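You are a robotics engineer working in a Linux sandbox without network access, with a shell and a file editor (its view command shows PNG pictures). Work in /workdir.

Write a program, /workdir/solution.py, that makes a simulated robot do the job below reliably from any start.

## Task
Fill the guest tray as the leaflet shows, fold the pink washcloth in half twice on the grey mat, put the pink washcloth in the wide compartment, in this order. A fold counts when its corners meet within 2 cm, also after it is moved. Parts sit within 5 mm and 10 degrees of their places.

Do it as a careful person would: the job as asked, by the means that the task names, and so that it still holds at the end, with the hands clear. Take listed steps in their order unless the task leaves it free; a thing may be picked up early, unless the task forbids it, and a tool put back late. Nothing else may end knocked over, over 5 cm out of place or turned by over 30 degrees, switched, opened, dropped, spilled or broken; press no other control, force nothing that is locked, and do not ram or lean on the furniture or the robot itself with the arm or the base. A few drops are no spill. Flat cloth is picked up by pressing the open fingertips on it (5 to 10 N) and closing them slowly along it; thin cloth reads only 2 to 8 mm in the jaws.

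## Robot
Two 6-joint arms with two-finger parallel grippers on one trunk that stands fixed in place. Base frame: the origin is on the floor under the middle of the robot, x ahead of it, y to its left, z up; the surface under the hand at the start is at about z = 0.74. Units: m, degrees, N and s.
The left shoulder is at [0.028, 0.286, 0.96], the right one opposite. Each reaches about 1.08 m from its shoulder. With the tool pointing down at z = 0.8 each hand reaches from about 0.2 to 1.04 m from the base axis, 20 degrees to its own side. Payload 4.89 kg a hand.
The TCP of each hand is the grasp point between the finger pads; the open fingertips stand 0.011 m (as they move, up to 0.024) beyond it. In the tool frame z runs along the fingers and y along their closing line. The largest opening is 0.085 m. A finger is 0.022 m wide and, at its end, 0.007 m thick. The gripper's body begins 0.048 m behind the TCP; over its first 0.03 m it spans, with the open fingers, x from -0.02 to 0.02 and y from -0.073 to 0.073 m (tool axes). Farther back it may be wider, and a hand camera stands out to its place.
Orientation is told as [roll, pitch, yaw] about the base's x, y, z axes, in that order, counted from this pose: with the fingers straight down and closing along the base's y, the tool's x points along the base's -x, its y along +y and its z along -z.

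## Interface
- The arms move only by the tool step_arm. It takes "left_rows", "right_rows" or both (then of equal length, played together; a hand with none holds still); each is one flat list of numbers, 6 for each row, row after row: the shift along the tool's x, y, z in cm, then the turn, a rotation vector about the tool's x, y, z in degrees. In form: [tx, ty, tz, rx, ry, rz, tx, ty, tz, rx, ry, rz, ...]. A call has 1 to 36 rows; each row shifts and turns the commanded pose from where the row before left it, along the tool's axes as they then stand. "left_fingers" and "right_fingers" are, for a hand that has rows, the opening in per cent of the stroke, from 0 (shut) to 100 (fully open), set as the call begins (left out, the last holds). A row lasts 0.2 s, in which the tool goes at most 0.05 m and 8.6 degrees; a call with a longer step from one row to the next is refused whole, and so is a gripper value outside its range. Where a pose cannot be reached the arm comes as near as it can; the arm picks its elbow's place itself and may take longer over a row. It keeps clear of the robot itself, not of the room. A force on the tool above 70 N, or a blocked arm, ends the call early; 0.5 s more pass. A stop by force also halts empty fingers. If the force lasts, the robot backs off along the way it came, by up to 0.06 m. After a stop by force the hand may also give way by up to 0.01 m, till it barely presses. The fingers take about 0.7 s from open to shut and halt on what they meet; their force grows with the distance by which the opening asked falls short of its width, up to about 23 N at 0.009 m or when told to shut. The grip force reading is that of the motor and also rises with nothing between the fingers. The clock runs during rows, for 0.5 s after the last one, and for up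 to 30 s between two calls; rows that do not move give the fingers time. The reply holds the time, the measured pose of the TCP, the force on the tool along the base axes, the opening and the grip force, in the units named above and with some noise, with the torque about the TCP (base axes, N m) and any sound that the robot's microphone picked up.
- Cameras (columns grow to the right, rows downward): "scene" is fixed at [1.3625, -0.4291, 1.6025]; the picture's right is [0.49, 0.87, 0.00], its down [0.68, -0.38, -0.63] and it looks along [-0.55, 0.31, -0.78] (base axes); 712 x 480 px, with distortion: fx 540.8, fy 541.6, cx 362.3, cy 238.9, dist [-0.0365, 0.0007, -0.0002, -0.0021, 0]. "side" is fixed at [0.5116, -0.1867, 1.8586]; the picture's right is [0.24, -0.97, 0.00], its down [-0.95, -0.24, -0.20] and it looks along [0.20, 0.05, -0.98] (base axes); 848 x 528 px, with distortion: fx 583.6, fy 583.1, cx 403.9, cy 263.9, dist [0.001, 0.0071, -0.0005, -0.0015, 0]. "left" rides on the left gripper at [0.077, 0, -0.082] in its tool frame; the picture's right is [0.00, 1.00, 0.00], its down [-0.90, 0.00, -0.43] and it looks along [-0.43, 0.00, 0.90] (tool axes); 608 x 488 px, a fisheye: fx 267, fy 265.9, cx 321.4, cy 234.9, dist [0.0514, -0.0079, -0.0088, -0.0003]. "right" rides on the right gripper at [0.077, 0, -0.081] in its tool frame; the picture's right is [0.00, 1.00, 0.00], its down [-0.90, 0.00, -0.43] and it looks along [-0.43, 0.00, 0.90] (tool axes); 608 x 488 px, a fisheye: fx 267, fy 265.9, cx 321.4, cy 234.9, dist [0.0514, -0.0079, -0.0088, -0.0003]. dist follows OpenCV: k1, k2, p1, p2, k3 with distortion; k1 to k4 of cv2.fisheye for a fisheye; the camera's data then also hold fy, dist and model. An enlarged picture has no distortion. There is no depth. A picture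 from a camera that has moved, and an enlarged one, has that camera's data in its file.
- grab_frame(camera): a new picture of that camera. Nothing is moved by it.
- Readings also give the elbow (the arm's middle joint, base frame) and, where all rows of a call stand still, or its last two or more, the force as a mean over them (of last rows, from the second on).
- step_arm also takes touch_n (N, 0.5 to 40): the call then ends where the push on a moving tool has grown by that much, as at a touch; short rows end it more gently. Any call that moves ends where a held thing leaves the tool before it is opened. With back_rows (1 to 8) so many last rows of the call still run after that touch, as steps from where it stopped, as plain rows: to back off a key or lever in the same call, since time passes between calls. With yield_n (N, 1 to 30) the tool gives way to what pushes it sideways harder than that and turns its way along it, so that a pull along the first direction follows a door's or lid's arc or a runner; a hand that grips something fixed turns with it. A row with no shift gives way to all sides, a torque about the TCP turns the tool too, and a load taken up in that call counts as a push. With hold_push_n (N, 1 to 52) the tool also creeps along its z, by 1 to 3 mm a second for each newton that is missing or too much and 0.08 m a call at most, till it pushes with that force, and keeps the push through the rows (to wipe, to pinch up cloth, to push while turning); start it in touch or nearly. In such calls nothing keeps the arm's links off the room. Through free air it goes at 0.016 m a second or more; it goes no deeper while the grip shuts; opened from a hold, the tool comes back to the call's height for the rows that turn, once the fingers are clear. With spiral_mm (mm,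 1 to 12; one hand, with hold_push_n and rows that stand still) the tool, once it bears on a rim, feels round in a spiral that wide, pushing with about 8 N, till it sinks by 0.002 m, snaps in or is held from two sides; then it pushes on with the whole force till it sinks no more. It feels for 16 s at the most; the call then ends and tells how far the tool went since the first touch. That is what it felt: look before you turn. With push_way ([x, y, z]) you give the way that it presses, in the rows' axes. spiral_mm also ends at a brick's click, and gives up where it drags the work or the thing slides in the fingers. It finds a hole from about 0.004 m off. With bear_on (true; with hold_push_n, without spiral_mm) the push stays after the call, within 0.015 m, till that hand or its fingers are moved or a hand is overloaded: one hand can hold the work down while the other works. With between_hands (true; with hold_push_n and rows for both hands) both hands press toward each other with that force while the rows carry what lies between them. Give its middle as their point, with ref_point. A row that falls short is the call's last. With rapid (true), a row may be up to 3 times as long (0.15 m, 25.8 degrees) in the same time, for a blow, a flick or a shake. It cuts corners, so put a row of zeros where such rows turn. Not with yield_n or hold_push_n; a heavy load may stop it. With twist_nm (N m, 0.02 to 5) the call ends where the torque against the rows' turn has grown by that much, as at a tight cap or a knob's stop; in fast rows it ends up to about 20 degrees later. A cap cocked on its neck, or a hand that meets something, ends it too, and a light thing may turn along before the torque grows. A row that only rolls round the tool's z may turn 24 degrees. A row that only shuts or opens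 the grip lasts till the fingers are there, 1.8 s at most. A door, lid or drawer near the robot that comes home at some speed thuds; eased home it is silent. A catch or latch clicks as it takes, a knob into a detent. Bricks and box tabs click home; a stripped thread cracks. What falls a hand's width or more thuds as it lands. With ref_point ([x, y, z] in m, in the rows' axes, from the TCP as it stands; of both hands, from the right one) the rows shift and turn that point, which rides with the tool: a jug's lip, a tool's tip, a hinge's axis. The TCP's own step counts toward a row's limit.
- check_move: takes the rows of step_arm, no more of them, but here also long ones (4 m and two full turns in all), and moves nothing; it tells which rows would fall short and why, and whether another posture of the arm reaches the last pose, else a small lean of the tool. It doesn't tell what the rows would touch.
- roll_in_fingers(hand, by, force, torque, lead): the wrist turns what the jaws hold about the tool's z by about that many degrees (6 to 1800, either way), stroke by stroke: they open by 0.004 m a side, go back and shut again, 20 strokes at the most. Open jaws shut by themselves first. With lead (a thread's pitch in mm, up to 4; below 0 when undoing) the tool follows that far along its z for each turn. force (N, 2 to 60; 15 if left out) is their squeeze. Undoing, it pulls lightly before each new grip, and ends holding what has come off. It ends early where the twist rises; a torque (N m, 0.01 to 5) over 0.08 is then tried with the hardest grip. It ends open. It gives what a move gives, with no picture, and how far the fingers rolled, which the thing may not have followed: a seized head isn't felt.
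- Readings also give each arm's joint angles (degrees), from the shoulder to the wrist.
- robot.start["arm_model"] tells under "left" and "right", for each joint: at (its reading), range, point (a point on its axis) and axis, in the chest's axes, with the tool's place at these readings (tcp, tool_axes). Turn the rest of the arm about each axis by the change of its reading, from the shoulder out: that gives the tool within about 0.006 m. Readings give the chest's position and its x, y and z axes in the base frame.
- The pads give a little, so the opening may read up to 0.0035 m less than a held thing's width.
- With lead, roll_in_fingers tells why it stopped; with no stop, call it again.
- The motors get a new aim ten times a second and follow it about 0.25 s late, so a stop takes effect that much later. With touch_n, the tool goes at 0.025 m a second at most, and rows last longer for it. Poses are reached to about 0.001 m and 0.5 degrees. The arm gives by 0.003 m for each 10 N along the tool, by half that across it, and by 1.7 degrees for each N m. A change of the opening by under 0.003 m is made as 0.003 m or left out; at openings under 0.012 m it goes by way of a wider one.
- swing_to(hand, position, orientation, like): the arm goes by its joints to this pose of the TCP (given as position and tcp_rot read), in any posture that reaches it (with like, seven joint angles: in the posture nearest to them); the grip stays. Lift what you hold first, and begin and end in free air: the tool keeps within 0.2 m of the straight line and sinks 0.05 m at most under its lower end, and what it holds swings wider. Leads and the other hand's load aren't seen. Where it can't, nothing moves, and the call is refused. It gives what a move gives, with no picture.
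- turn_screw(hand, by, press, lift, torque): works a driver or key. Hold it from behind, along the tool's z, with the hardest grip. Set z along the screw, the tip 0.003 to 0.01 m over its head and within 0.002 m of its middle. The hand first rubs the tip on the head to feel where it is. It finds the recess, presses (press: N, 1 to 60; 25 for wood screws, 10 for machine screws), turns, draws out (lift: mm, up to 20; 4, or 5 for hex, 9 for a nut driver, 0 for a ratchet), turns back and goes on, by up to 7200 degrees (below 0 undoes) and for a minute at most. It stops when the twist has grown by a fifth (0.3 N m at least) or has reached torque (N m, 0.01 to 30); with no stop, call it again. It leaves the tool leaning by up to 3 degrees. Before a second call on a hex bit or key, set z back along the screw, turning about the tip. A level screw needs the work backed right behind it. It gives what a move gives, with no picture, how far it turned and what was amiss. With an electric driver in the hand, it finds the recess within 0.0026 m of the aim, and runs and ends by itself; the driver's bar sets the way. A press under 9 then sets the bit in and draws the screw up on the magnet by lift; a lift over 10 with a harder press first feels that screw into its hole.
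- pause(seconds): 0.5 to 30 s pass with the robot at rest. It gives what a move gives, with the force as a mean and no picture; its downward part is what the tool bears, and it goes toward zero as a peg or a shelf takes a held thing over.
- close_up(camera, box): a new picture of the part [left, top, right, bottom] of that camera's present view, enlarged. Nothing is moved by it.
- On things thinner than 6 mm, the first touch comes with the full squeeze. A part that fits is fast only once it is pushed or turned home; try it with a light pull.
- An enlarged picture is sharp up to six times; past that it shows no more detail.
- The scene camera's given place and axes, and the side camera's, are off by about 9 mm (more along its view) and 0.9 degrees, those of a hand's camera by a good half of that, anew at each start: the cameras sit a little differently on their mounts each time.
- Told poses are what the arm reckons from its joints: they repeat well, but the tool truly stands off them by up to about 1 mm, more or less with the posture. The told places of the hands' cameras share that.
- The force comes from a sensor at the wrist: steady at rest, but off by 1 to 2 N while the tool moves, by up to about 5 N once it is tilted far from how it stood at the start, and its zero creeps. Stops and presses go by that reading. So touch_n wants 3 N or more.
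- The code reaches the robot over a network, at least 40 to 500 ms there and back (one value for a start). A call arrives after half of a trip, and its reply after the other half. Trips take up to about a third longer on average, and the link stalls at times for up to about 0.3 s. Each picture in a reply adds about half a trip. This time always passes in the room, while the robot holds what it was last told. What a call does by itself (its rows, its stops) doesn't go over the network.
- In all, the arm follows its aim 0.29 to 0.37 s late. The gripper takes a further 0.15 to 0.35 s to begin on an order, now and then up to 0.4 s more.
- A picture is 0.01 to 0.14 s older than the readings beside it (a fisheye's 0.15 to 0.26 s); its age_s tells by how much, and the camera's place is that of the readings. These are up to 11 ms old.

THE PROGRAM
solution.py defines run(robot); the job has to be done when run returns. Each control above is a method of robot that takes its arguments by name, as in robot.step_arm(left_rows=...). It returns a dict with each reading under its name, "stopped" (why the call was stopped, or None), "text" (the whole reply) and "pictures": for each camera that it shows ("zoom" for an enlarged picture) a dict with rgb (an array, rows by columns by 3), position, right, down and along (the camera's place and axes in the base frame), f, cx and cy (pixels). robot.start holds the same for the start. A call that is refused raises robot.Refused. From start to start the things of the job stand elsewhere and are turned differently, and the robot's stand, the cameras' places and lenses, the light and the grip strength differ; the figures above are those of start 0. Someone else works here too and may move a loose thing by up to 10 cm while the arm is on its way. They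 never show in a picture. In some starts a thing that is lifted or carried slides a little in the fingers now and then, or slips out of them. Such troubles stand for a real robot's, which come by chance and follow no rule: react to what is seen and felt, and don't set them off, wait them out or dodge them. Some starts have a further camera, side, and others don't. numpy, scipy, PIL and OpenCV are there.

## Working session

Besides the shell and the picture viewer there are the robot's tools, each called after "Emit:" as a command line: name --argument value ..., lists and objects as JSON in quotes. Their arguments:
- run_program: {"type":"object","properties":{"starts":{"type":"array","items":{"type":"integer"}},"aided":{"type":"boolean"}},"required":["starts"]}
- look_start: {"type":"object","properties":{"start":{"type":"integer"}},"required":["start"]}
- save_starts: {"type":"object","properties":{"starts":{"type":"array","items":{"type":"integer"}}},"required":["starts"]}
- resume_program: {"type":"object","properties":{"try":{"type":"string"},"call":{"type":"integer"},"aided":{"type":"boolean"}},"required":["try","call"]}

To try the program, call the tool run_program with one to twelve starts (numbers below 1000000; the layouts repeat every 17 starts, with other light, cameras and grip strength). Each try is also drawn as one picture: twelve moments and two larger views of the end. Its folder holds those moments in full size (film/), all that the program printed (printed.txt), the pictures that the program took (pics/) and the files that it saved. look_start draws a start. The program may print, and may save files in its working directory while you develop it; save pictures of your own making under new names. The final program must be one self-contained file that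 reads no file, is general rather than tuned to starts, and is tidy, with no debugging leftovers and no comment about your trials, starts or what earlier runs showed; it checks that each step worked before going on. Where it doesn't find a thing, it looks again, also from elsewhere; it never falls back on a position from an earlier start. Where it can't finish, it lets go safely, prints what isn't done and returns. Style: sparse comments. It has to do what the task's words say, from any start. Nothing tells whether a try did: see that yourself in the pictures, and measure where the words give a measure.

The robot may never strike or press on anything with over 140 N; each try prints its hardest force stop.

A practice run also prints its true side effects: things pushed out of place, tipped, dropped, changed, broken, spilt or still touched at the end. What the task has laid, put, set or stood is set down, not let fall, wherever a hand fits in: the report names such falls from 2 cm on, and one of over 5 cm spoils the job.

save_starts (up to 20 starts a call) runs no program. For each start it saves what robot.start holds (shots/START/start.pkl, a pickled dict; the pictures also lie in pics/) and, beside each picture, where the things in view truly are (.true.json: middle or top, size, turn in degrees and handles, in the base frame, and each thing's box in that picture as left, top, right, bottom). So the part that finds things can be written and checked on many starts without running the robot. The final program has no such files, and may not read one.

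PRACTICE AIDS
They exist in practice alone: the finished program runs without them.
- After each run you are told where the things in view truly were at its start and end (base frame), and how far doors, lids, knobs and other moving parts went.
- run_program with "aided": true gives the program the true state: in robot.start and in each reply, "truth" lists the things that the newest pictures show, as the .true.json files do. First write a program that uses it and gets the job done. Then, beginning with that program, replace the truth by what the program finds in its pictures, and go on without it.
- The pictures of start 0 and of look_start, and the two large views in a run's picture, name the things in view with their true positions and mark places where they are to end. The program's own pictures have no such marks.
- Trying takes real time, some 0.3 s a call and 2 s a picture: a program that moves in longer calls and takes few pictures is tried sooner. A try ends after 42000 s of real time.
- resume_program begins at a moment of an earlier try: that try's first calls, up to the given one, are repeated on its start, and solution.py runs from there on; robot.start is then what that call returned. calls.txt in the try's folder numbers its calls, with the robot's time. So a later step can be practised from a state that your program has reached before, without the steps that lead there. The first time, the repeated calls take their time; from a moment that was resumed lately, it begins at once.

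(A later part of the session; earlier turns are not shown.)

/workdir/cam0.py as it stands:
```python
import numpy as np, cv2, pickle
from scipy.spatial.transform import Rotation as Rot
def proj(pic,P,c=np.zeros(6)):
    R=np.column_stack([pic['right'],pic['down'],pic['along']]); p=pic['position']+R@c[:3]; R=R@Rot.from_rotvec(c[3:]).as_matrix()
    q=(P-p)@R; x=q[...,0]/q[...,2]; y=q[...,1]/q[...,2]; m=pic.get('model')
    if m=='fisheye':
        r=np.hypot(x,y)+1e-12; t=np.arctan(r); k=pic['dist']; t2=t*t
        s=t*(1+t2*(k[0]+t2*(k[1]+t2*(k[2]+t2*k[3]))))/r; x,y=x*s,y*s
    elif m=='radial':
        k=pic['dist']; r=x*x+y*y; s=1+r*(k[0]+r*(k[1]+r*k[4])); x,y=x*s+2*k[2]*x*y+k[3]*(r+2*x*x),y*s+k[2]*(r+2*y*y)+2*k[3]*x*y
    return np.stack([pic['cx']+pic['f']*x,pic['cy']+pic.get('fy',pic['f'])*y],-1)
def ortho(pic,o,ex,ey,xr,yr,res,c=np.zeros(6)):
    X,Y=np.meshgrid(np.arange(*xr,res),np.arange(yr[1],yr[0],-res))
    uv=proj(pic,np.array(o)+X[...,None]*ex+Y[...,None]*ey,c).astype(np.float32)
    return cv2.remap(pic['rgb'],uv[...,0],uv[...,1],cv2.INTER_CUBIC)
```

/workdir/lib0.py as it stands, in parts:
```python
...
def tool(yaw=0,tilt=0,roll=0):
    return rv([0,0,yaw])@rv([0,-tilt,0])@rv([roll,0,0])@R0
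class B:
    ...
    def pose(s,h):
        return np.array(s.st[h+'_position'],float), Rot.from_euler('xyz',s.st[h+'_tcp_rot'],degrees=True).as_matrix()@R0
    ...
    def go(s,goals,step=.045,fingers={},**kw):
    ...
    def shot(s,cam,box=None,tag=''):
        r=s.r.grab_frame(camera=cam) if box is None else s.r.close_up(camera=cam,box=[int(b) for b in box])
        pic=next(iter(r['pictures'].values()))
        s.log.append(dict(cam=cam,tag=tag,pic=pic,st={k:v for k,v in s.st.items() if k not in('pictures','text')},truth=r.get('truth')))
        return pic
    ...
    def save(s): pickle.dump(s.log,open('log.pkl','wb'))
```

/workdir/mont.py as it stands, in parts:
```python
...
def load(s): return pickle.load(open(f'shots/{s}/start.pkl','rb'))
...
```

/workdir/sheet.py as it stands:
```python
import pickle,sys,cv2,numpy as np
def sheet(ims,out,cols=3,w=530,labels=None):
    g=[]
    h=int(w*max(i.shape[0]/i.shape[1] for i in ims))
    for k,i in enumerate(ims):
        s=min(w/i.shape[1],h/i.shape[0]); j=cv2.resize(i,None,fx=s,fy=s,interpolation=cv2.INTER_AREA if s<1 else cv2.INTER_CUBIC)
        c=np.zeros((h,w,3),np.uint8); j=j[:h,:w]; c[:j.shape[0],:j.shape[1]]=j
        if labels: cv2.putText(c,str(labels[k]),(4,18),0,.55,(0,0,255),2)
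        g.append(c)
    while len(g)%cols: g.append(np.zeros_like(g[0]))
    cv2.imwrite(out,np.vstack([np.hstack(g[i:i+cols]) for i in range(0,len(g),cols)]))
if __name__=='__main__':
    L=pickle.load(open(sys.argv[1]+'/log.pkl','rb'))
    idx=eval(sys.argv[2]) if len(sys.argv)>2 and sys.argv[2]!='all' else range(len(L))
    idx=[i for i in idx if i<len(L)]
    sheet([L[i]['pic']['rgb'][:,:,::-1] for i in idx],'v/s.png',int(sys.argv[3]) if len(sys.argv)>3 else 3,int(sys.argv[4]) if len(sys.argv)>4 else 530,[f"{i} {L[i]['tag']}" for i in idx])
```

View /workdir/v/s.png

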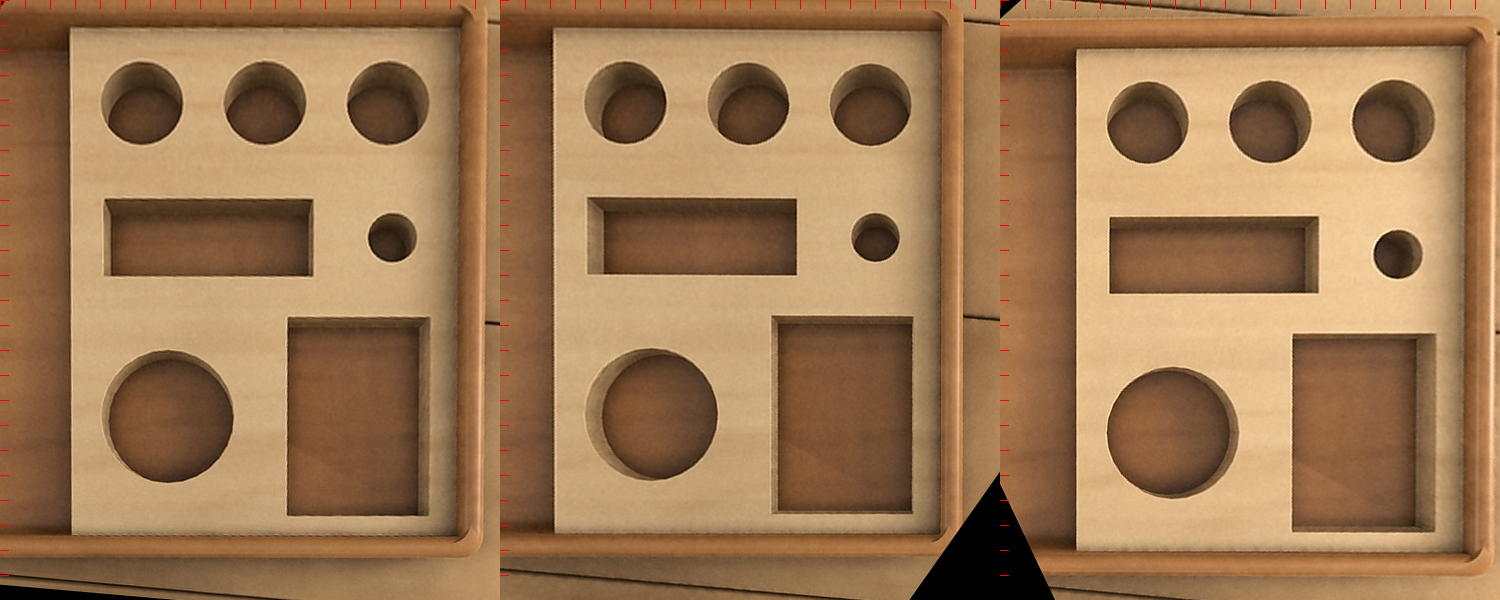

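```bash
cd /workdir; cat >> cam0.py <<'EOF'
from scipy.optimize import least_squares
def lum(pic,s=.8): return cv2.GaussianBlur(np.log(pic['rgb'].astype(np.float32)+20),(0,0),s)
def search(img,uv,n,w,pol):
    t=np.arange(-w-1,w+1.01,.5); q=(uv[:,None]+t[None,:,None]*n[:,None]).astype(np.float32)
    v=cv2.remap(img,q[...,0],q[...,1],cv2.INTER_LINEAR,borderMode=cv2.BORDER_REPLICATE)
    d=v[:,2:]-v[:,:-2]; t=t[1:-1]
    g=d.mean(2)*pol if pol else np.linalg.norm(d,axis=2)/1.73
    k=np.argmax((g*np.exp(-.5*(t/(.6*w))**2))[:,1:-1],1)+1; i=np.arange(len(k))
    for _ in range(3): k=np.clip(k+(g[i,k+1]>g[i,k])*1-(g[i,k-1]>g[i,k])*1,1,len(t)-2)
    a,b,c=g[i,k-1],g[i,k],g[i,k+1]; o=t[k]+.25*(a-c)/np.minimum(a-2*b+c,-1e-9)
    H,W=img.shape[:2]; ok=(b>.015)&(b>=a)&(b>=c)&(uv[:,0]>3)&(uv[:,0]<W-4)&(uv[:,1]>3)&(uv[:,1]<H-4)
    return uv+o[:,None]*n,ok
def circ(x,y,z,r,n=36):
    a=np.arange(n)*2*np.pi/n; return np.c_[x+r*np.cos(a),y+r*np.sin(a),z+0*a],np.c_[np.cos(a),np.sin(a),0*a]
def rect(x,y,z,w,h,n=12,f=.85):
    t=np.linspace(-f,f,n); o=np.ones(n)
    P=np.vstack([np.c_[t,o],np.c_[t,-o],np.c_[o,t],np.c_[-o,t]])*[w/2,h/2]+[x,y]
    N=np.repeat([[0,1,0],[0,-1,0],[1,0,0],[-1,0,0]],n,0)
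    return np.c_[P,np.full(4*n,z)],N.astype(float)
def cat(L): return np.vstack([a for a,b in L]),np.vstack([b for a,b in L])
def normals(pic,P,N,c):
    T=np.cross([0,0,1],N); uv=proj(pic,P,c); t=proj(pic,P+1e-4*T,c)-uv; n=np.c_[t[:,1],-t[:,0]]; n/=np.linalg.norm(n,axis=1)[:,None]
    n*=np.sign(((proj(pic,P+1e-4*N,c)-uv)*n).sum(1))[:,None]; return uv,n
EOF
cat > m1.py <<'EOF'
from cam0 import *
L=pickle.load(open('runs/003_start7/log.pkl','rb'))
V=[L[i]['pic'] for i in (3,5,7,9)]; I=[lum(p) for p in V]
g0=np.array([.0514,.0712,.0164,.1006,.0712,.0164,.1498,.0712,.0164,.1514,.0176,.0098,.0614,-.054,.0264,.078,.0174,.0836,.0308,.138,-.054,.0568,.0796,.023])
def model(x):
    g=x[10:]; z=x[9]
    e=np.c_[np.full(20,g[23]),np.linspace(-.085,.085,20),np.full(20,z)],np.tile([1.,0,0],(20,1))
    P,N=cat([circ(g[i],g[i+1],z,g[i+2]) for i in range(0,15,3)]+[rect(g[15],g[16],z,g[17],g[18]),rect(g[19],g[20],z,g[21],g[22]),e])
    R=Rot.from_rotvec([0,0,x[8]]).as_matrix(); return P@R.T+[x[6],x[7],0],N@R.T
x=np.r_[np.zeros(6),.878,-.219,np.radians(-85),.762,g0]
offs=[(.0054,.0076),(-.0014,.008),(.0074,.0008),None]
P,N=model(x); a=x[8]; ex=np.array([np.cos(a),np.sin(a),0]); ey=np.array([-np.sin(a),np.cos(a),0])
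M=[proj(V[k],P+offs[k][0]*ex+offs[k][1]*ey) for k in range(3)]
def r0(y):
    xx=x.copy(); xx[:10]=y; P,N=model(xx); return np.r_[np.concatenate([(proj(V[k],P,y[:6])-M[k]).ravel() for k in range(3)]),y[:3]/.003,y[3:6]/.005,(y[9]-.762)/.001]
x[:10]=least_squares(r0,x[:10],x_scale=.001).x
for it,w in enumerate([8,6,4,3,3,2]):
    P,N=model(x); M=[]
    for p,im in zip(V,I):
        uv,n=normals(p,P,N,x[:6]); m,ok=search(im,uv,n,w,1); M.append((m,n,ok))
    def res(y):
        P,N=model(y); r=[((proj(p,P,y[:6])-m)*n).sum(1)[ok] for p,(m,n,ok) in zip(V,M)]
        return np.r_[np.concatenate(r),(y[10:]-g0)/(.002 if it>1 else .0001),y[:3]/.01,y[3:6]/.02,(y[9]-.762)/.005]
    s=least_squares(res,x,x_scale=.001,loss='cauchy',f_scale=.5); x=s.x
    print(w,np.median(abs(s.fun)).round(3),(x[:3]*1e3).round(2),np.degrees(x[3:6]).round(3),x[6:8].round(4),np.degrees(x[8]).round(2),x[9].round(4))
print((x[10:]*1e3).round(2)); print((np.sqrt(np.diag(np.linalg.inv(s.jac.T@s.jac)))[:10]*.3e3).round(3))
np.save('cal7.npy',x[:6])
EOF
python3 m1.py
```

```text
8 0.207 [ 3.96 -1.68  2.42] [ 0.841 -0.025 -0.204] [ 0.8791 -0.2191] -84.91 0.7619
6 0.184 [ 4.01 -1.48  2.43] [ 0.879 -0.036 -0.196] [ 0.879  -0.2191] -84.9 0.762
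4 0.181 [ 3.96 -1.55  2.5 ] [ 0.87  -0.027 -0.206] [ 0.8787 -0.2199] -84.88 0.7619
3 0.177 [ 3.96 -1.54  2.52] [ 0.877 -0.026 -0.203] [ 0.8787 -0.2199] -84.88 0.7619
3 0.177 [ 3.93 -1.54  2.52] [ 0.874 -0.02  -0.207] [ 0.8787 -0.2199] -84.87 0.7619
2 0.176 [ 3.97 -1.55  2.51] [ 0.873 -0.029 -0.203] [ 0.8787 -0.2199] -84.88 0.7619
[ 52.3   69.82  15.94 100.26  69.82  15.95 148.27  69.82  15.96 150.21
  17.86   9.47  62.25 -52.05  25.9   78.28  17.84  82.02  30.11 137.21
 -52.09  56.04  78.07  24.23]
[0.144 0.622 1.283 0.401 0.581 0.413 0.515 0.449 0.669 1.411]
```

```bash
cd /workdir
cat > e2.py <<'EOF'
def hz(b,h,pt,half,tag):
    p,R=b.pose(h); c=p+R@[.077,0,-.082]; A=R@np.array([[0,1,0],[-.902,0,-.431],[-.431,0,.902]]).T
    q=(np.array(pt)-c)@A; r=np.hypot(q[0],q[1]); t=np.arctan2(r,q[2]); u=321+267*t*q[0]/r; v=235+266*t*q[1]/r; w=267*half/np.linalg.norm(q)
    b.shot(h,[max(0,u-w),max(0,v-w),min(607,u+w),min(487,v+w)],tag)
def run(robot):
    b=B(robot); T={t['name']:t for t in robot.start['truth']}
    b.go({'left':(np.array([.5,.3,1.0]),tool(0)),'right':(np.array([.45,0.0,1.0]),tool(90,60))})
    hz(b,'right',[.5,.3,1.06],.13,'gripside')
    b.go({'left':(np.array([.5,.3,1.0]),tool(90))},fingers={'left':40})
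    hz(b,'right',[.5,.3,1.06],.13,'gripfront')
    b.go({'left':(np.array([.4,.6,1.0]),tool(0)),'right':(np.array([.52,-.1,.95]),tool(0,0))})
    for n in ['cup lid','nail brush','guest soap','soap dish','rinsing cup','travel lotion bottle','lip balm']:
        c=np.array(T[n]['centre'])
        b.go({'right':(np.array([.52,c[1],.87]),tool(0,10))})
        b.go({'right':(np.array([min(c[0]-.09,.6),c[1],.80]),tool(0,35))})
        hz(b,'right',c,.055,n)
        b.go({'right':(np.array([.52,c[1],.87]),tool(0,10))})
    c=np.array(T['lip balm']['centre'])
    b.go({'right':(np.array([c[0]-.02,c[1],.87]),tool(0))}); hz(b,'right',c,.05,'balm')
    for n in ['soap dish','guest soap','nail brush','cup lid']:
        c=np.array(T[n]['centre'])
        b.go({'right':(np.array([c[0],c[1],.86]),tool(80))}); hz(b,'right',c,.055,n)
    b.save()
EOF
cat lib0.py e2.py > solution.py
```

```text
(no output)
```

Emit:
run_program --starts '[7]' --aided true

```text
start 7: the program ran to its end; ended at 56 s after 43 calls; force stops 0; side effects: none; picture: runs/004_start7/film.png
truly, at the start (base frame, m): guest tray middle [0.878, -0.219, 0.754], turned -85.0 degrees; travel shampoo bottle middle [0.671, 0.211, 0.781], turned -57.0 degrees; travel conditioner bottle middle [0.668, 0.354, 0.781], turned 1.0 degrees; travel lotion bottle middle [0.666, 0.053, 0.781], turned -99.0 degrees; nail brush middle [0.724, -0.286, 0.754], turned -94.0 degrees; lip balm middle [0.686, 0.269, 0.768], turned 94.0 degrees; rinsing cup middle [0.688, -0.022, 0.778], turned -83.0 degrees; soap dish middle [0.673, -0.101, 0.751], turned -97.0 degrees; guest soap middle [0.656, -0.187, 0.751], turned -106.0 degrees; cup lid middle [0.687, -0.434, 0.753], turned -22.0 degrees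; pink washcloth middle [0.884, 0.183, 0.746], its own corners [[0.742, 0.311, 0.746], [0.754, 0.051, 0.746], [1.016, 0.059, 0.746], [1.005, 0.319, 0.746]], 100% lying open; grey mat top [0.885, 0.195, 0.743], turned -90.0 degrees; wide compartment top [0.872, -0.144, 0.746], turned -85.0 degrees
truly, at the end (base frame, m): guest tray middle [0.878, -0.219, 0.754], turned -85.0 degrees; travel shampoo bottle middle [0.671, 0.211, 0.781], turned -57.0 degrees; travel conditioner bottle middle [0.668, 0.354, 0.781], turned 1.0 degrees; travel lotion bottle middle [0.666, 0.053, 0.781], turned -99.0 degrees; nail brush middle [0.724, -0.286, 0.754], turned -94.0 degrees; lip balm middle [0.686, 0.269, 0.768], turned 94.0 degrees; rinsing cup middle [0.688, -0.022, 0.778], turned -83.0 degrees; soap dish middle [0.673, -0.101, 0.751], turned -97.0 degrees; guest soap middle [0.656, -0.187, 0.751], turned -106.0 degrees; cup lid middle [0.687, -0.434, 0.753], turned -22.0 degrees; pink washcloth middle [0.884, 0.183, 0.746], its own corners [[0.742, 0.311, 0.746], [0.754, 0.051, 0.746], [1.016, 0.059, 0.746], [1.005, 0.319, 0.746]], 100% lying open; grey mat top [0.885, 0.195, 0.743], turned -90.0 degrees; wide compartment top [0.872, -0.144, 0.746], turned -85.0 degrees
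off right [-0.0051 -0.0006 -0.002 ] 0.25
```

```bash
cd /workdir; python3 sheet.py runs/004_start7 "range(0,9)" 3 480
```

```text
(no output)
```

View /workdir/v/s.png

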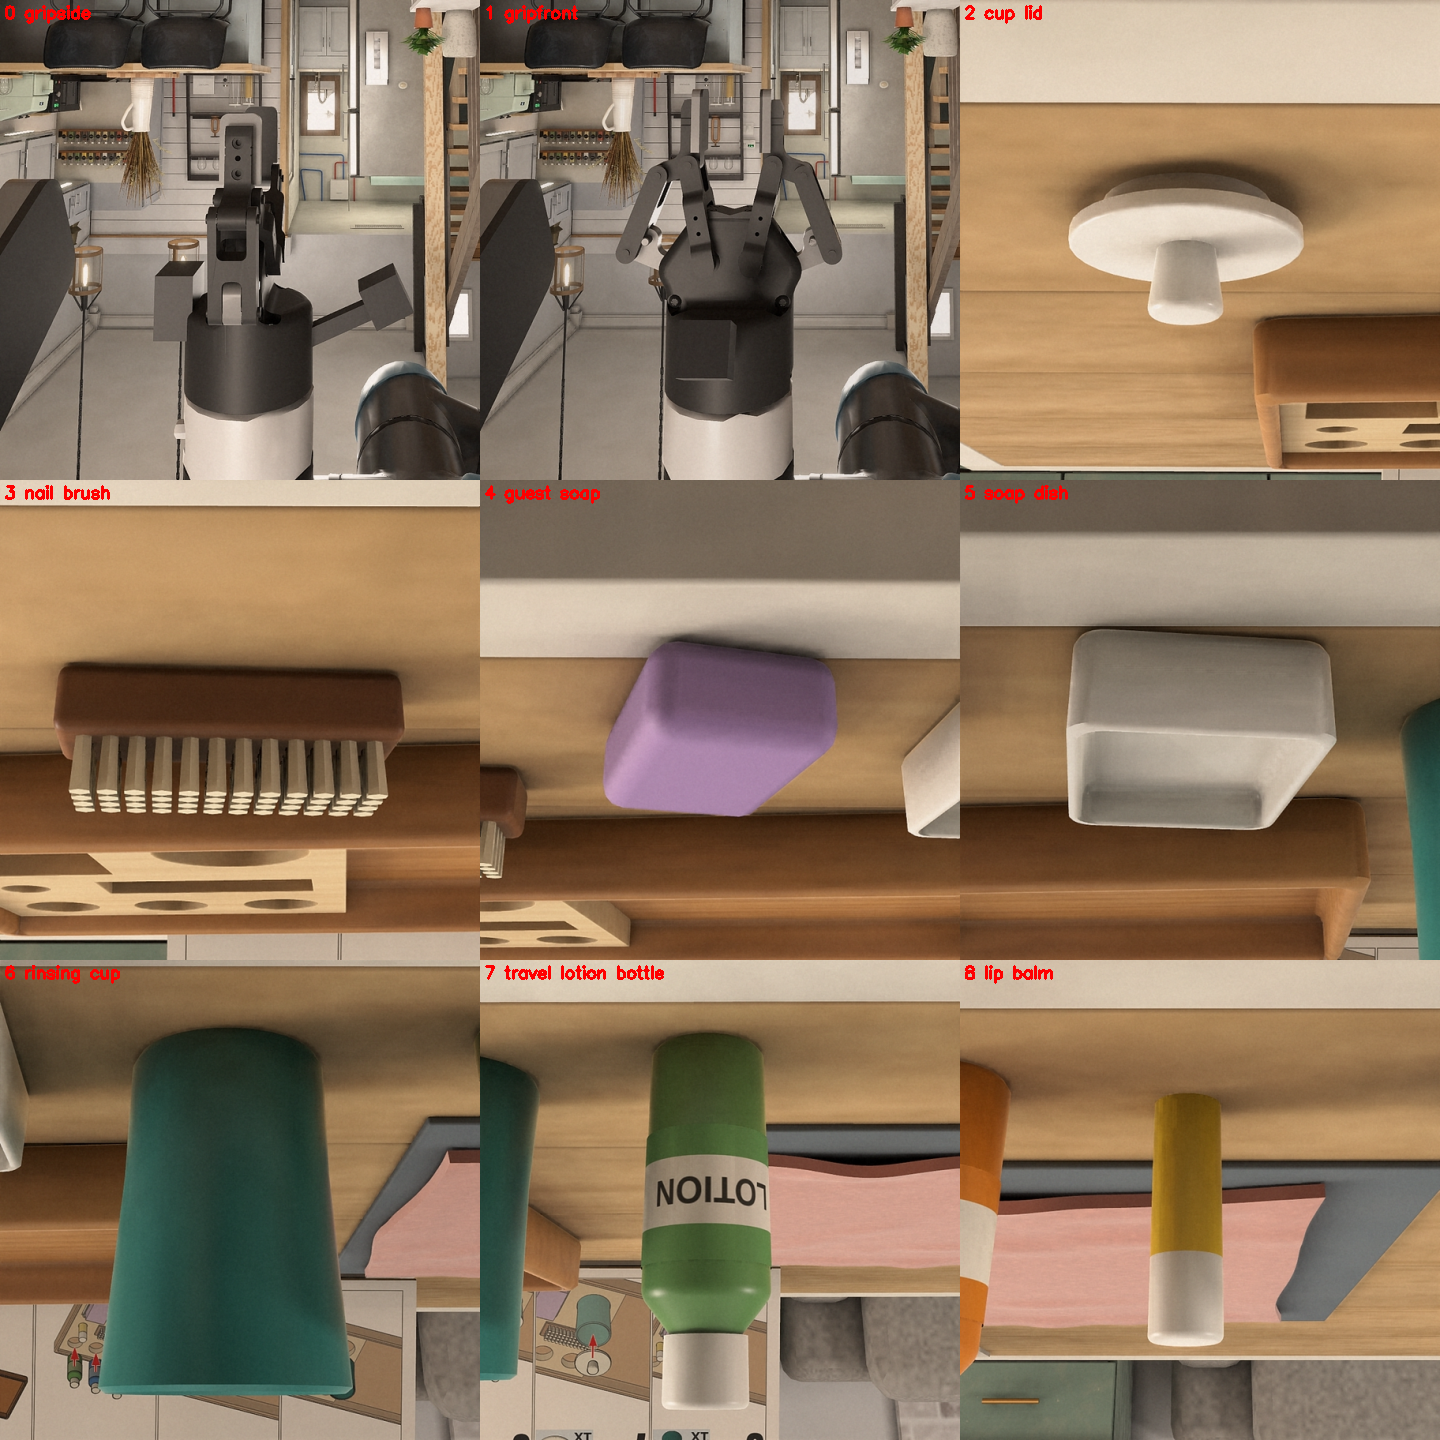

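```bash
cd /workdir; mkdir -p src; cat > src/a_base.py <<'EOF'
"""Fill the guest tray as its leaflet shows, fold the washcloth twice and lay it in the tray."""
import cv2
import numpy as np
from scipy.spatial import ConvexHull
from scipy.spatial.transform import Rotation

UP = np.array([0.0, 0.0, 1.0])
TABLE_Z = 0.74


class Trouble(Exception):
    """A step that could not be done."""


# ---------------------------------------------------------------- geometry

def vec(*parts):
    return np.hstack(parts).astype(float)


def unit(v):
    return v / np.maximum(np.linalg.norm(v, axis=-1, keepdims=True), 1e-12)


def turn(degrees):
    return Rotation.from_rotvec(np.radians(degrees)).as_matrix()


def turn_of(matrix):
    return np.degrees(Rotation.from_matrix(matrix).as_rotvec())


def wrap(degrees, period=360.0):
    return (degrees + period / 2) % period - period / 2


def frame(position=(0, 0, 0), axes=None, yaw=0.0):
    pose = np.eye(4)
    pose[:3, :3] = turn(UP * yaw) if axes is None else axes
    pose[:3, 3] = position
    return pose


def place_of(pose):
    return pose[:3, 3].copy()


def yaw_of(pose):
    return np.degrees(np.arctan2(pose[1, 0], pose[0, 0]))


def lean_of(pose):
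    return np.degrees(np.arccos(np.clip(pose[2, 2], -1, 1)))


def shifted(pose, by):
    return frame(pose[:3, 3] + by, pose[:3, :3])


def nudged(pose, step):
    """The pose after a shift (m) and a turn (degrees) in its own axes."""
    return pose @ frame(step[:3], turn(step[3:]))


def carry(pose, points):
    return np.asarray(points) @ pose[:3, :3].T + pose[:3, 3]


def inverse(pose):
    return frame(-pose[:3, :3].T @ pose[:3, 3], pose[:3, :3].T)


def ring(radius, z, x=0.0, y=0.0, count=40):
    a = np.arange(count) * 2 * np.pi / count
    return np.column_stack([x + radius * np.cos(a), y + radius * np.sin(a), np.full(count, z)])


def oblong(length, width, z, corner=0.0, x=0.0, y=0.0):
    a = np.radians(np.add.outer([0, 90, 180, 270], np.linspace(0, 90, 5) if corner else [45]))
    side = np.array([[1, 1], [-1, 1], [-1, -1], [1, -1]])[:, None]
    xy = side * [length / 2 - corner, width / 2 - corner] + corner * np.dstack([np.cos(a), np.sin(a)])
    xy = xy.reshape(-1, 2) + [x, y]
    return np.column_stack([xy, np.full(len(xy), z)])


def lathe(*profile):
    return np.vstack([ring(radius, z) for radius, z in profile])


def block(length, width, foot, top, corner=0.0, edge=0.0):
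    layers = []
    for a in np.radians([0, 30, 60, 90]) if edge else [0.0]:
        inset, rise = edge * (1 - np.cos(a)), edge * (1 - np.sin(a))
        for z in (foot + rise, top - rise):
            layers.append(oblong(length - 2 * inset, width - 2 * inset, z, corner and max(corner - inset, 1e-4)))
    return np.vstack(layers)


def box(xs, ys, zs):
    return np.array([[x, y, z] for x in xs for y in ys for z in zs], float)


def resample(loop, spacing):
    """Evenly spaced points on a closed line, with its direction there."""
    step = np.roll(loop, -1, axis=0) - loop
    ends = np.cumsum(np.linalg.norm(step, axis=1))
    at = np.arange(spacing / 2, ends[-1], spacing)
    k = np.searchsorted(ends, at)
    way = unit(step)[k]
    return loop[k] + step[k] - way * (ends[k] - at)[:, None], way


class Solid:
    """The convex hull of some points."""

    def __init__(self, points):
        hull = ConvexHull(points)
        self.points = points[hull.vertices]
        self.planes = np.unique(hull.equations.round(6), axis=0)

    def hides(self, points, eye, grow):
        """Which of the points have the solid between them and the eye."""
        depth = points @ self.planes[:, :3].T + self.planes[:, 3] - grow
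        rate = (eye - points) @ self.planes[:, :3].T
        at = -depth / np.where(np.abs(rate) < 1e-12, 1e-12, rate)
        enter = np.where(rate < 0, at, 0).max(axis=1)
        leave = np.where(rate >= 0, at, 1).min(axis=1)
        return np.maximum(enter, 0) < np.minimum(leave, 1)


class Shape:
    """Convex parts, whose outlines show in a picture, and lines that show where they are not hidden."""

    def __init__(self, parts=(), lines=()):
        self.parts = [Solid(p) for p in parts]
        self.lines = list(lines)

    def hides(self, pose, points, eye, grow):
        back = inverse(pose)
        points, eye = carry(back, points), carry(back, eye)
        hidden = np.zeros(len(points), bool)
        for part in self.parts:
            hidden |= part.hides(points, eye, grow)
        return hidden

    def edges(self, pose, view, spacing):
        """Points on the edges that the view can show and their directions, in the shape's axes."""
        loops = list(self.lines)
        for part in self.parts:
            pixels = view.project(carry(pose, part.points)).astype(np.float32)
            loops.append(part.points[cv2.convexHull(pixels, returnPoints=False)[:, 0]])
        points, ways = (np.vstack(a) for a in zip(*(resample(loop, spacing) for loop in loops)))
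        keep = ~self.hides(pose, carry(pose, points), view.eye, -0.0003)
        return points[keep], ways[keep]
EOF
cat > src/c_vision.py <<'EOF'


# ---------------------------------------------------------------- pictures

class View:
    """A picture with its camera. mount is that camera's offset from its told pose, shared by its views."""

    def __init__(self, picture, mount, cover=()):
        self.picture, self.mount, self.cover = picture, mount, list(cover)
        self.told = frame(picture["position"], np.column_stack([picture[k] for k in ("right", "down", "along")]))
        self.height, self.width = picture["rgb"].shape[:2]
        self.tones = cv2.GaussianBlur(np.log(picture["rgb"].astype(np.float32) + 20), (0, 0), 0.8)

    @property
    def pose(self):
        return nudged(self.told, self.mount)

    @property
    def eye(self):
        return place_of(self.pose)

    def project(self, points, pose=None):
        pose = self.pose if pose is None else pose
        local = (points - pose[:3, 3]) @ pose[:3, :3]
        x, y, z = local[..., 0], local[..., 1], local[..., 2]
        p = self.picture
        if p.get("model") == "fisheye":
            off = np.hypot(x, y) + 1e-12
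            angle = np.minimum(np.arctan2(off, z), 1.45)
            scale = angle * np.polyval(vec(p["dist"][3::-1], 1), angle ** 2) / off
            x, y = x * scale, y * scale
        else:
            x, y = x / np.maximum(z, 1e-3), y / np.maximum(z, 1e-3)
            if "dist" in p:
                k1, k2, p1, p2, k3 = p["dist"]
                r = np.minimum(x * x + y * y, 1.5)
                scale = 1 + r * (k1 + r * (k2 + r * k3))
                x, y = (x * scale + 2 * p1 * x * y + p2 * (r + 2 * x * x),
                        y * scale + 2 * p2 * x * y + p1 * (r + 2 * y * y))
        return np.stack([p["cx"] + p["f"] * x, p["cy"] + p.get("fy", p["f"]) * y], axis=-1)

    def holds(self, pixels, border=3):
        u, v = pixels[..., 0], pixels[..., 1]
        inside = (u > border) & (v > border) & (u < self.width - 1 - border) & (v < self.height - 1 - border)
        if self.picture.get("model") == "fisheye":
            inside &= np.hypot(u - self.picture["cx"], v - self.picture["cy"]) < 1.08 * self.picture["f"]
        return inside

    def shows(self, points, others=()):
        seen = self.holds(self.project(points))
        for shape, pose in self.cover + list(others):
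            seen[seen] = ~shape.hides(pose, points[seen], self.eye, 0.0015)
        return seen

    def pixel_size(self, point):
        return np.linalg.norm(point - self.eye) / self.picture["f"]


def sample(image, pixels):
    pixels = pixels.astype(np.float32)
    return cv2.remap(image, pixels[..., 0], pixels[..., 1], cv2.INTER_LINEAR, borderMode=cv2.BORDER_REPLICATE)


def nearest_edges(view, pixels, normals, reach):
    """Offset along each normal to the best edge within reach (pixels), and whether there is one."""
    at = np.arange(-np.ceil(reach) - 2, np.ceil(reach) + 2.1, 0.5)
    tones = sample(view.tones, pixels[:, None] + at[:, None] * normals[:, None])
    slope = np.linalg.norm(tones[:, 2:] - tones[:, :-2], axis=2)
    before, middle, after = slope[:, :-2], slope[:, 1:-1], slope[:, 2:]
    at = at[2:-2]
    floor = np.percentile(slope, 25, axis=1)[:, None]
    peak = (middle >= before) & (middle > after) & (middle > 0.02) & (middle > 1.5 * floor)
    worth = peak * np.sqrt(middle) * np.exp(-0.5 * (at / (0.6 * reach)) ** 2)
    rows, k = np.arange(len(pixels)), worth.argmax(axis=1)
    a, b, c = before[rows, k], middle[rows, k], after[rows, k]
    return at[k] + 0.25 * (a - c) / np.minimum(a - 2 * b + c, -1e-9), peak[rows, k]


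def match_edges(shape, pose, view, others, reach):
    size = view.pixel_size(place_of(pose))
    points, ways = shape.edges(pose, view, max(4 * size, 0.0012))
    keep = view.shows(carry(pose, points), others)
    points, ways = points[keep], ways[keep]
    if not len(points):
        return points, np.zeros((0, 2)), np.zeros((0, 2)), 0
    pixels = view.project(carry(pose, points))
    normals = unit(view.project(carry(pose, points + 1e-4 * ways)) - pixels)[:, ::-1] * [1, -1]
    offset, found = nearest_edges(view, pixels, normals, max(reach / size, 1.5))
    return points[found], (pixels + offset[:, None] * normals)[found], normals[found], len(points)


def fit(shape, pose, views, slack, reaches=(0.003, 0.002, 0.001, 0.0006), others=(), mount_slack=None):
    """Move the shape till its edges lie on those of the views; gives its pose and the share of edges met.

    slack says how far each axis of the pose may be off. With mount_slack the camera's mount is fitted too.
    """
    mount = views[0].mount
    slack = vec(slack, np.zeros(6) if mount_slack is None else mount_slack)
    free = np.flatnonzero(slack)
    state = vec(np.zeros(6), mount)

    def misses(state):
        moved = nudged(pose, state[:6])
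        return np.concatenate([
            ((view.project(carry(moved, points), None if mount_slack is None else nudged(view.told, state[6:]))
              - pixels) * normals).sum(axis=1) for view, (points, pixels, normals, _) in zip(views, matches)])

    for reach in reaches:
        matches = [match_edges(shape, nudged(pose, state[:6]), view, others, reach) for view in views]
        miss = misses(state)
        if len(miss) < 12:
            return pose, 0.0
        slopes = np.column_stack([(misses(state + 1e-3 * slack * (np.arange(12) == k)) - miss) * 1e3 for k in free])
        step = np.zeros(len(free))
        for _ in range(8):
            left = miss + slopes @ step
            spread = max(0.4, 1.2 * np.median(np.abs(left)))
            weight = 0.5 / (1 + (left / spread) ** 2) ** 1.5
            step = -np.linalg.solve(slopes.T @ (slopes * weight[:, None]) + np.eye(len(free)),
                                    slopes.T @ (miss * weight) + state[free] / slack[free])
        state[free] += step * slack[free]
        if mount_slack is not None:
            mount[:] = state[6:]
    limit = max(0.8, 0.00035 / views[0].pixel_size(place_of(pose)))
    return nudged(pose, state[:6]), np.sum(np.abs(misses(state)) < limit) / sum(m[3] for m in matches)
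EOF
cat > dev.py <<'EOF'
import pickle,glob,sys,json,time
def load_src(*names):
    g={}
    for f in sorted(glob.glob('/workdir/src/*.py')):
        if not names or f.split('/')[-1][0] in names: exec(compile(open(f).read(),f,'exec'),g)
    return g
import cv2, numpy as np
from sheet import sheet
def draw(G,view,things,scale=1,im=None):
    if im is None: im=cv2.resize(view.picture['rgb'][:,:,::-1],None,fx=scale,fy=scale,interpolation=cv2.INTER_CUBIC)
    for shape,pose in things:
        P,_=shape.edges(pose,view,max(.0008,3*view.pixel_size(pose[:3,3]))); P=G['carry'](pose,P); ok=view.shows(P)
        for (u,v),o in zip((view.project(P)+.5)*scale-.5,ok):
            if abs(u)<5000 and abs(v)<5000: cv2.circle(im,(int(u*16),int(v*16)),10,(0,0,255) if o else (255,0,0),-1,cv2.LINE_AA,4)
    return im
EOF
cat > m2.py <<'EOF'
from dev import *
G=load_src('a','c'); globals().update(G)
from scipy.optimize import least_squares
A=pickle.load(open('runs/003_start7/log.pkl','rb')); Bq=pickle.load(open('runs/004_start7/log.pkl','rb'))
T={t['name']:t for t in Bq[0]['truth']+A[1]['truth']}
c=np.load('cal7.npy'); mount=np.r_[c[:3],np.degrees(c[3:])]
TR=Shape([], [ring(.016,.022,u,.07) for u in(.051,.099,.147)]+[ring(.0095,.022,.149,.018),ring(.026,.022,.061,-.052),oblong(.082,.03,.022,0,.077,.018),oblong(.056,.078,.022,0,.136,-.052)])
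V=[View(A[i]['pic'],mount) for i in (3,5,7,9)]+[View(Bq[3]['pic'],mount)]
t0=time.time(); p,s=fit(TR,frame([.8787,-.2211,.74],yaw=-84.9),V[:4],[.01,.01,0,0,0,3],mount_slack=[.004]*3+[.6]*3); print(p[:3,3],yaw_of(p),s,mount,time.time()-t0)
np.save('cal7b.npy',mount)
M={
'cup lid':(lambda g:Shape([lathe((g[0],0),(g[0],g[1])),lathe((g[2]-.0004,g[1]),(g[2],g[1]+.0004),(g[2],g[3]-.0004),(g[2]-.0004,g[3])),lathe((g[4],g[3]),(g[4],g[5]-.001),(g[4]-.001,g[5]))]),[.0235,.005,.028,.009,.008,.027],[A[11],Bq[2],Bq[13]]),
'nail brush':(lambda g:Shape([block(g[0],g[1],0,g[2],g[3],g[3]),block(g[4],g[5],g[2],g[6])]),[.08,.028,.014,.0025,.074,.022,.028],[A[13],Bq[3],Bq[12]]),
'guest soap':(lambda g:Shape([block(g[0],g[1],0,g[2],g[3],g[3])]),[.042,.064,.022,.005],[A[15],Bq[4],Bq[11]]),
'soap dish':(lambda g:Shape([block(g[0],g[1],0,g[2],g[3],g[4])],[oblong(g[5],g[6],g[2],g[7])]),[.054,.076,.022,.004,.001,.049,.071,.002],[A[17],Bq[5],Bq[10]]),
'rinsing cup':(lambda g:Shape([lathe((g[0]-.001,0),(g[0],.001),(g[1],g[2]-.0006),(g[1]-.0006,g[2]))],[ring(g[3],g[2])]),[.025,.027,.075,.0245],[A[19],Bq[6]]),
'travel lotion bottle':(lambda g:Shape([lathe((g[0]-.001,0),(g[0],.001),(g[0],g[7])),lathe((g[1],g[7]),(g[1],g[2]),(g[1]-.0012,g[2]+.003),(g[3],g[4])),lathe((g[5],g[4]),(g[5],g[6]-.001),(g[5]-.001,g[6]))],[ring(g[1],g[8]),ring(g[1],g[9])]),[.0145,.015,.056,.008,.067,.009,.082,.024,.031,.046],[A[21],Bq[7]]),
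'lip balm':(lambda g:Shape([lathe((g[0],0),(g[0],g[1])),lathe((g[2],g[1]),(g[2],g[3]-.001),(g[2]-.001,g[3]))]),[.008,.038,.0085,.056],[Bq[8],Bq[9]]),
}
ims=[]
for n,(mk,g0,L) in M.items():
    g=np.array(g0); V=[View(l['pic'],mount) for l in L]; p=frame(T[n]['centre'][:2]+[.74],yaw=T[n]['yaw'])
    from scipy.optimize import minimize
    def cost(g,p):
        sh=mk(g); r=[]
        for v in V:
            P,px,nn,tot=match_edges(sh,p,v,(),.001); d=((v.project(carry(p,P))-px)*nn).sum(1); r.append((np.sum(d*d/(d*d+1.5))+tot-len(d))/tot)
        return np.mean(r)
    for it in range(3):
        p,s=fit(mk(g),p,V,[.01,.01,0,0,0,3 if n[:4] in('nail','gues','soap') else 0])
        for k in range(len(g)):
            c=[(cost(g+d*(np.arange(len(g))==k),p)+abs(d)*3,d) for d in np.array([-10,-5,-2.5,0,2.5,5,10])*1e-4 if g[k]+d>1e-4]; g[k]+=min(c)[1]
    p,s=fit(mk(g),p,V,[.01,.01,0,0,0,3 if n[:4] in('nail','gues','soap') else 0])
    print(n,(g*1e3).round(2),p[:2,3].round(4),round(yaw_of(p),1),T[n]['centre'],T[n]['yaw'],round(s,2))
    ims+=[draw(G,v,[(mk(g),p)])[60:-60,60:-60] for v in V[:2]]
sheet(ims,'v/s.png',5,310)
EOF
python3 m2.py
```

```text
[ 0.87880868 -0.2211697   0.74      ] -84.95489300265719 0.8279702970297029 [ 0.00397886 -0.00169337  0.00236694  0.82324485 -0.03699015 -0.14340189] 0.03193068504333496
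cup lid [24.5   4.5  29.    9.25  8.25 28.25] [ 0.6876 -0.4339] -22.0 [0.687, -0.434, 0.753] -22.0 0.46
nail brush [80.25 28.5  13.75  3.5  74.   21.25 28.5 ] [ 0.7246 -0.2861] -94.0 [0.724, -0.286, 0.754] -94.0 0.64
guest soap [42.5  64.25 22.5   4.75] [ 0.6564 -0.1861] -105.6 [0.656, -0.187, 0.751] -106.0 0.59
soap dish [54.5  76.25 22.    4.25  1.   48.75 72.5   1.5 ] [ 0.6731 -0.0999] -97.1 [0.673, -0.101, 0.751] -97.0 0.57
rinsing cup [24.75 27.5  75.25 24.75] [ 0.689  -0.0206] -83.0 [0.688, -0.022, 0.778] -83.0 0.62
travel lotion bottle [14.5  15.   56.    8.   68.5   9.25 84.   23.75 31.   46.5 ] [0.6663 0.0533] -99.0 [0.666, 0.053, 0.781] -99.0 0.59
lip balm [ 8.   38.    8.75 55.75] [0.6883 0.2685] 94.0 [0.686, 0.269, 0.768] 94.0 0.6
```

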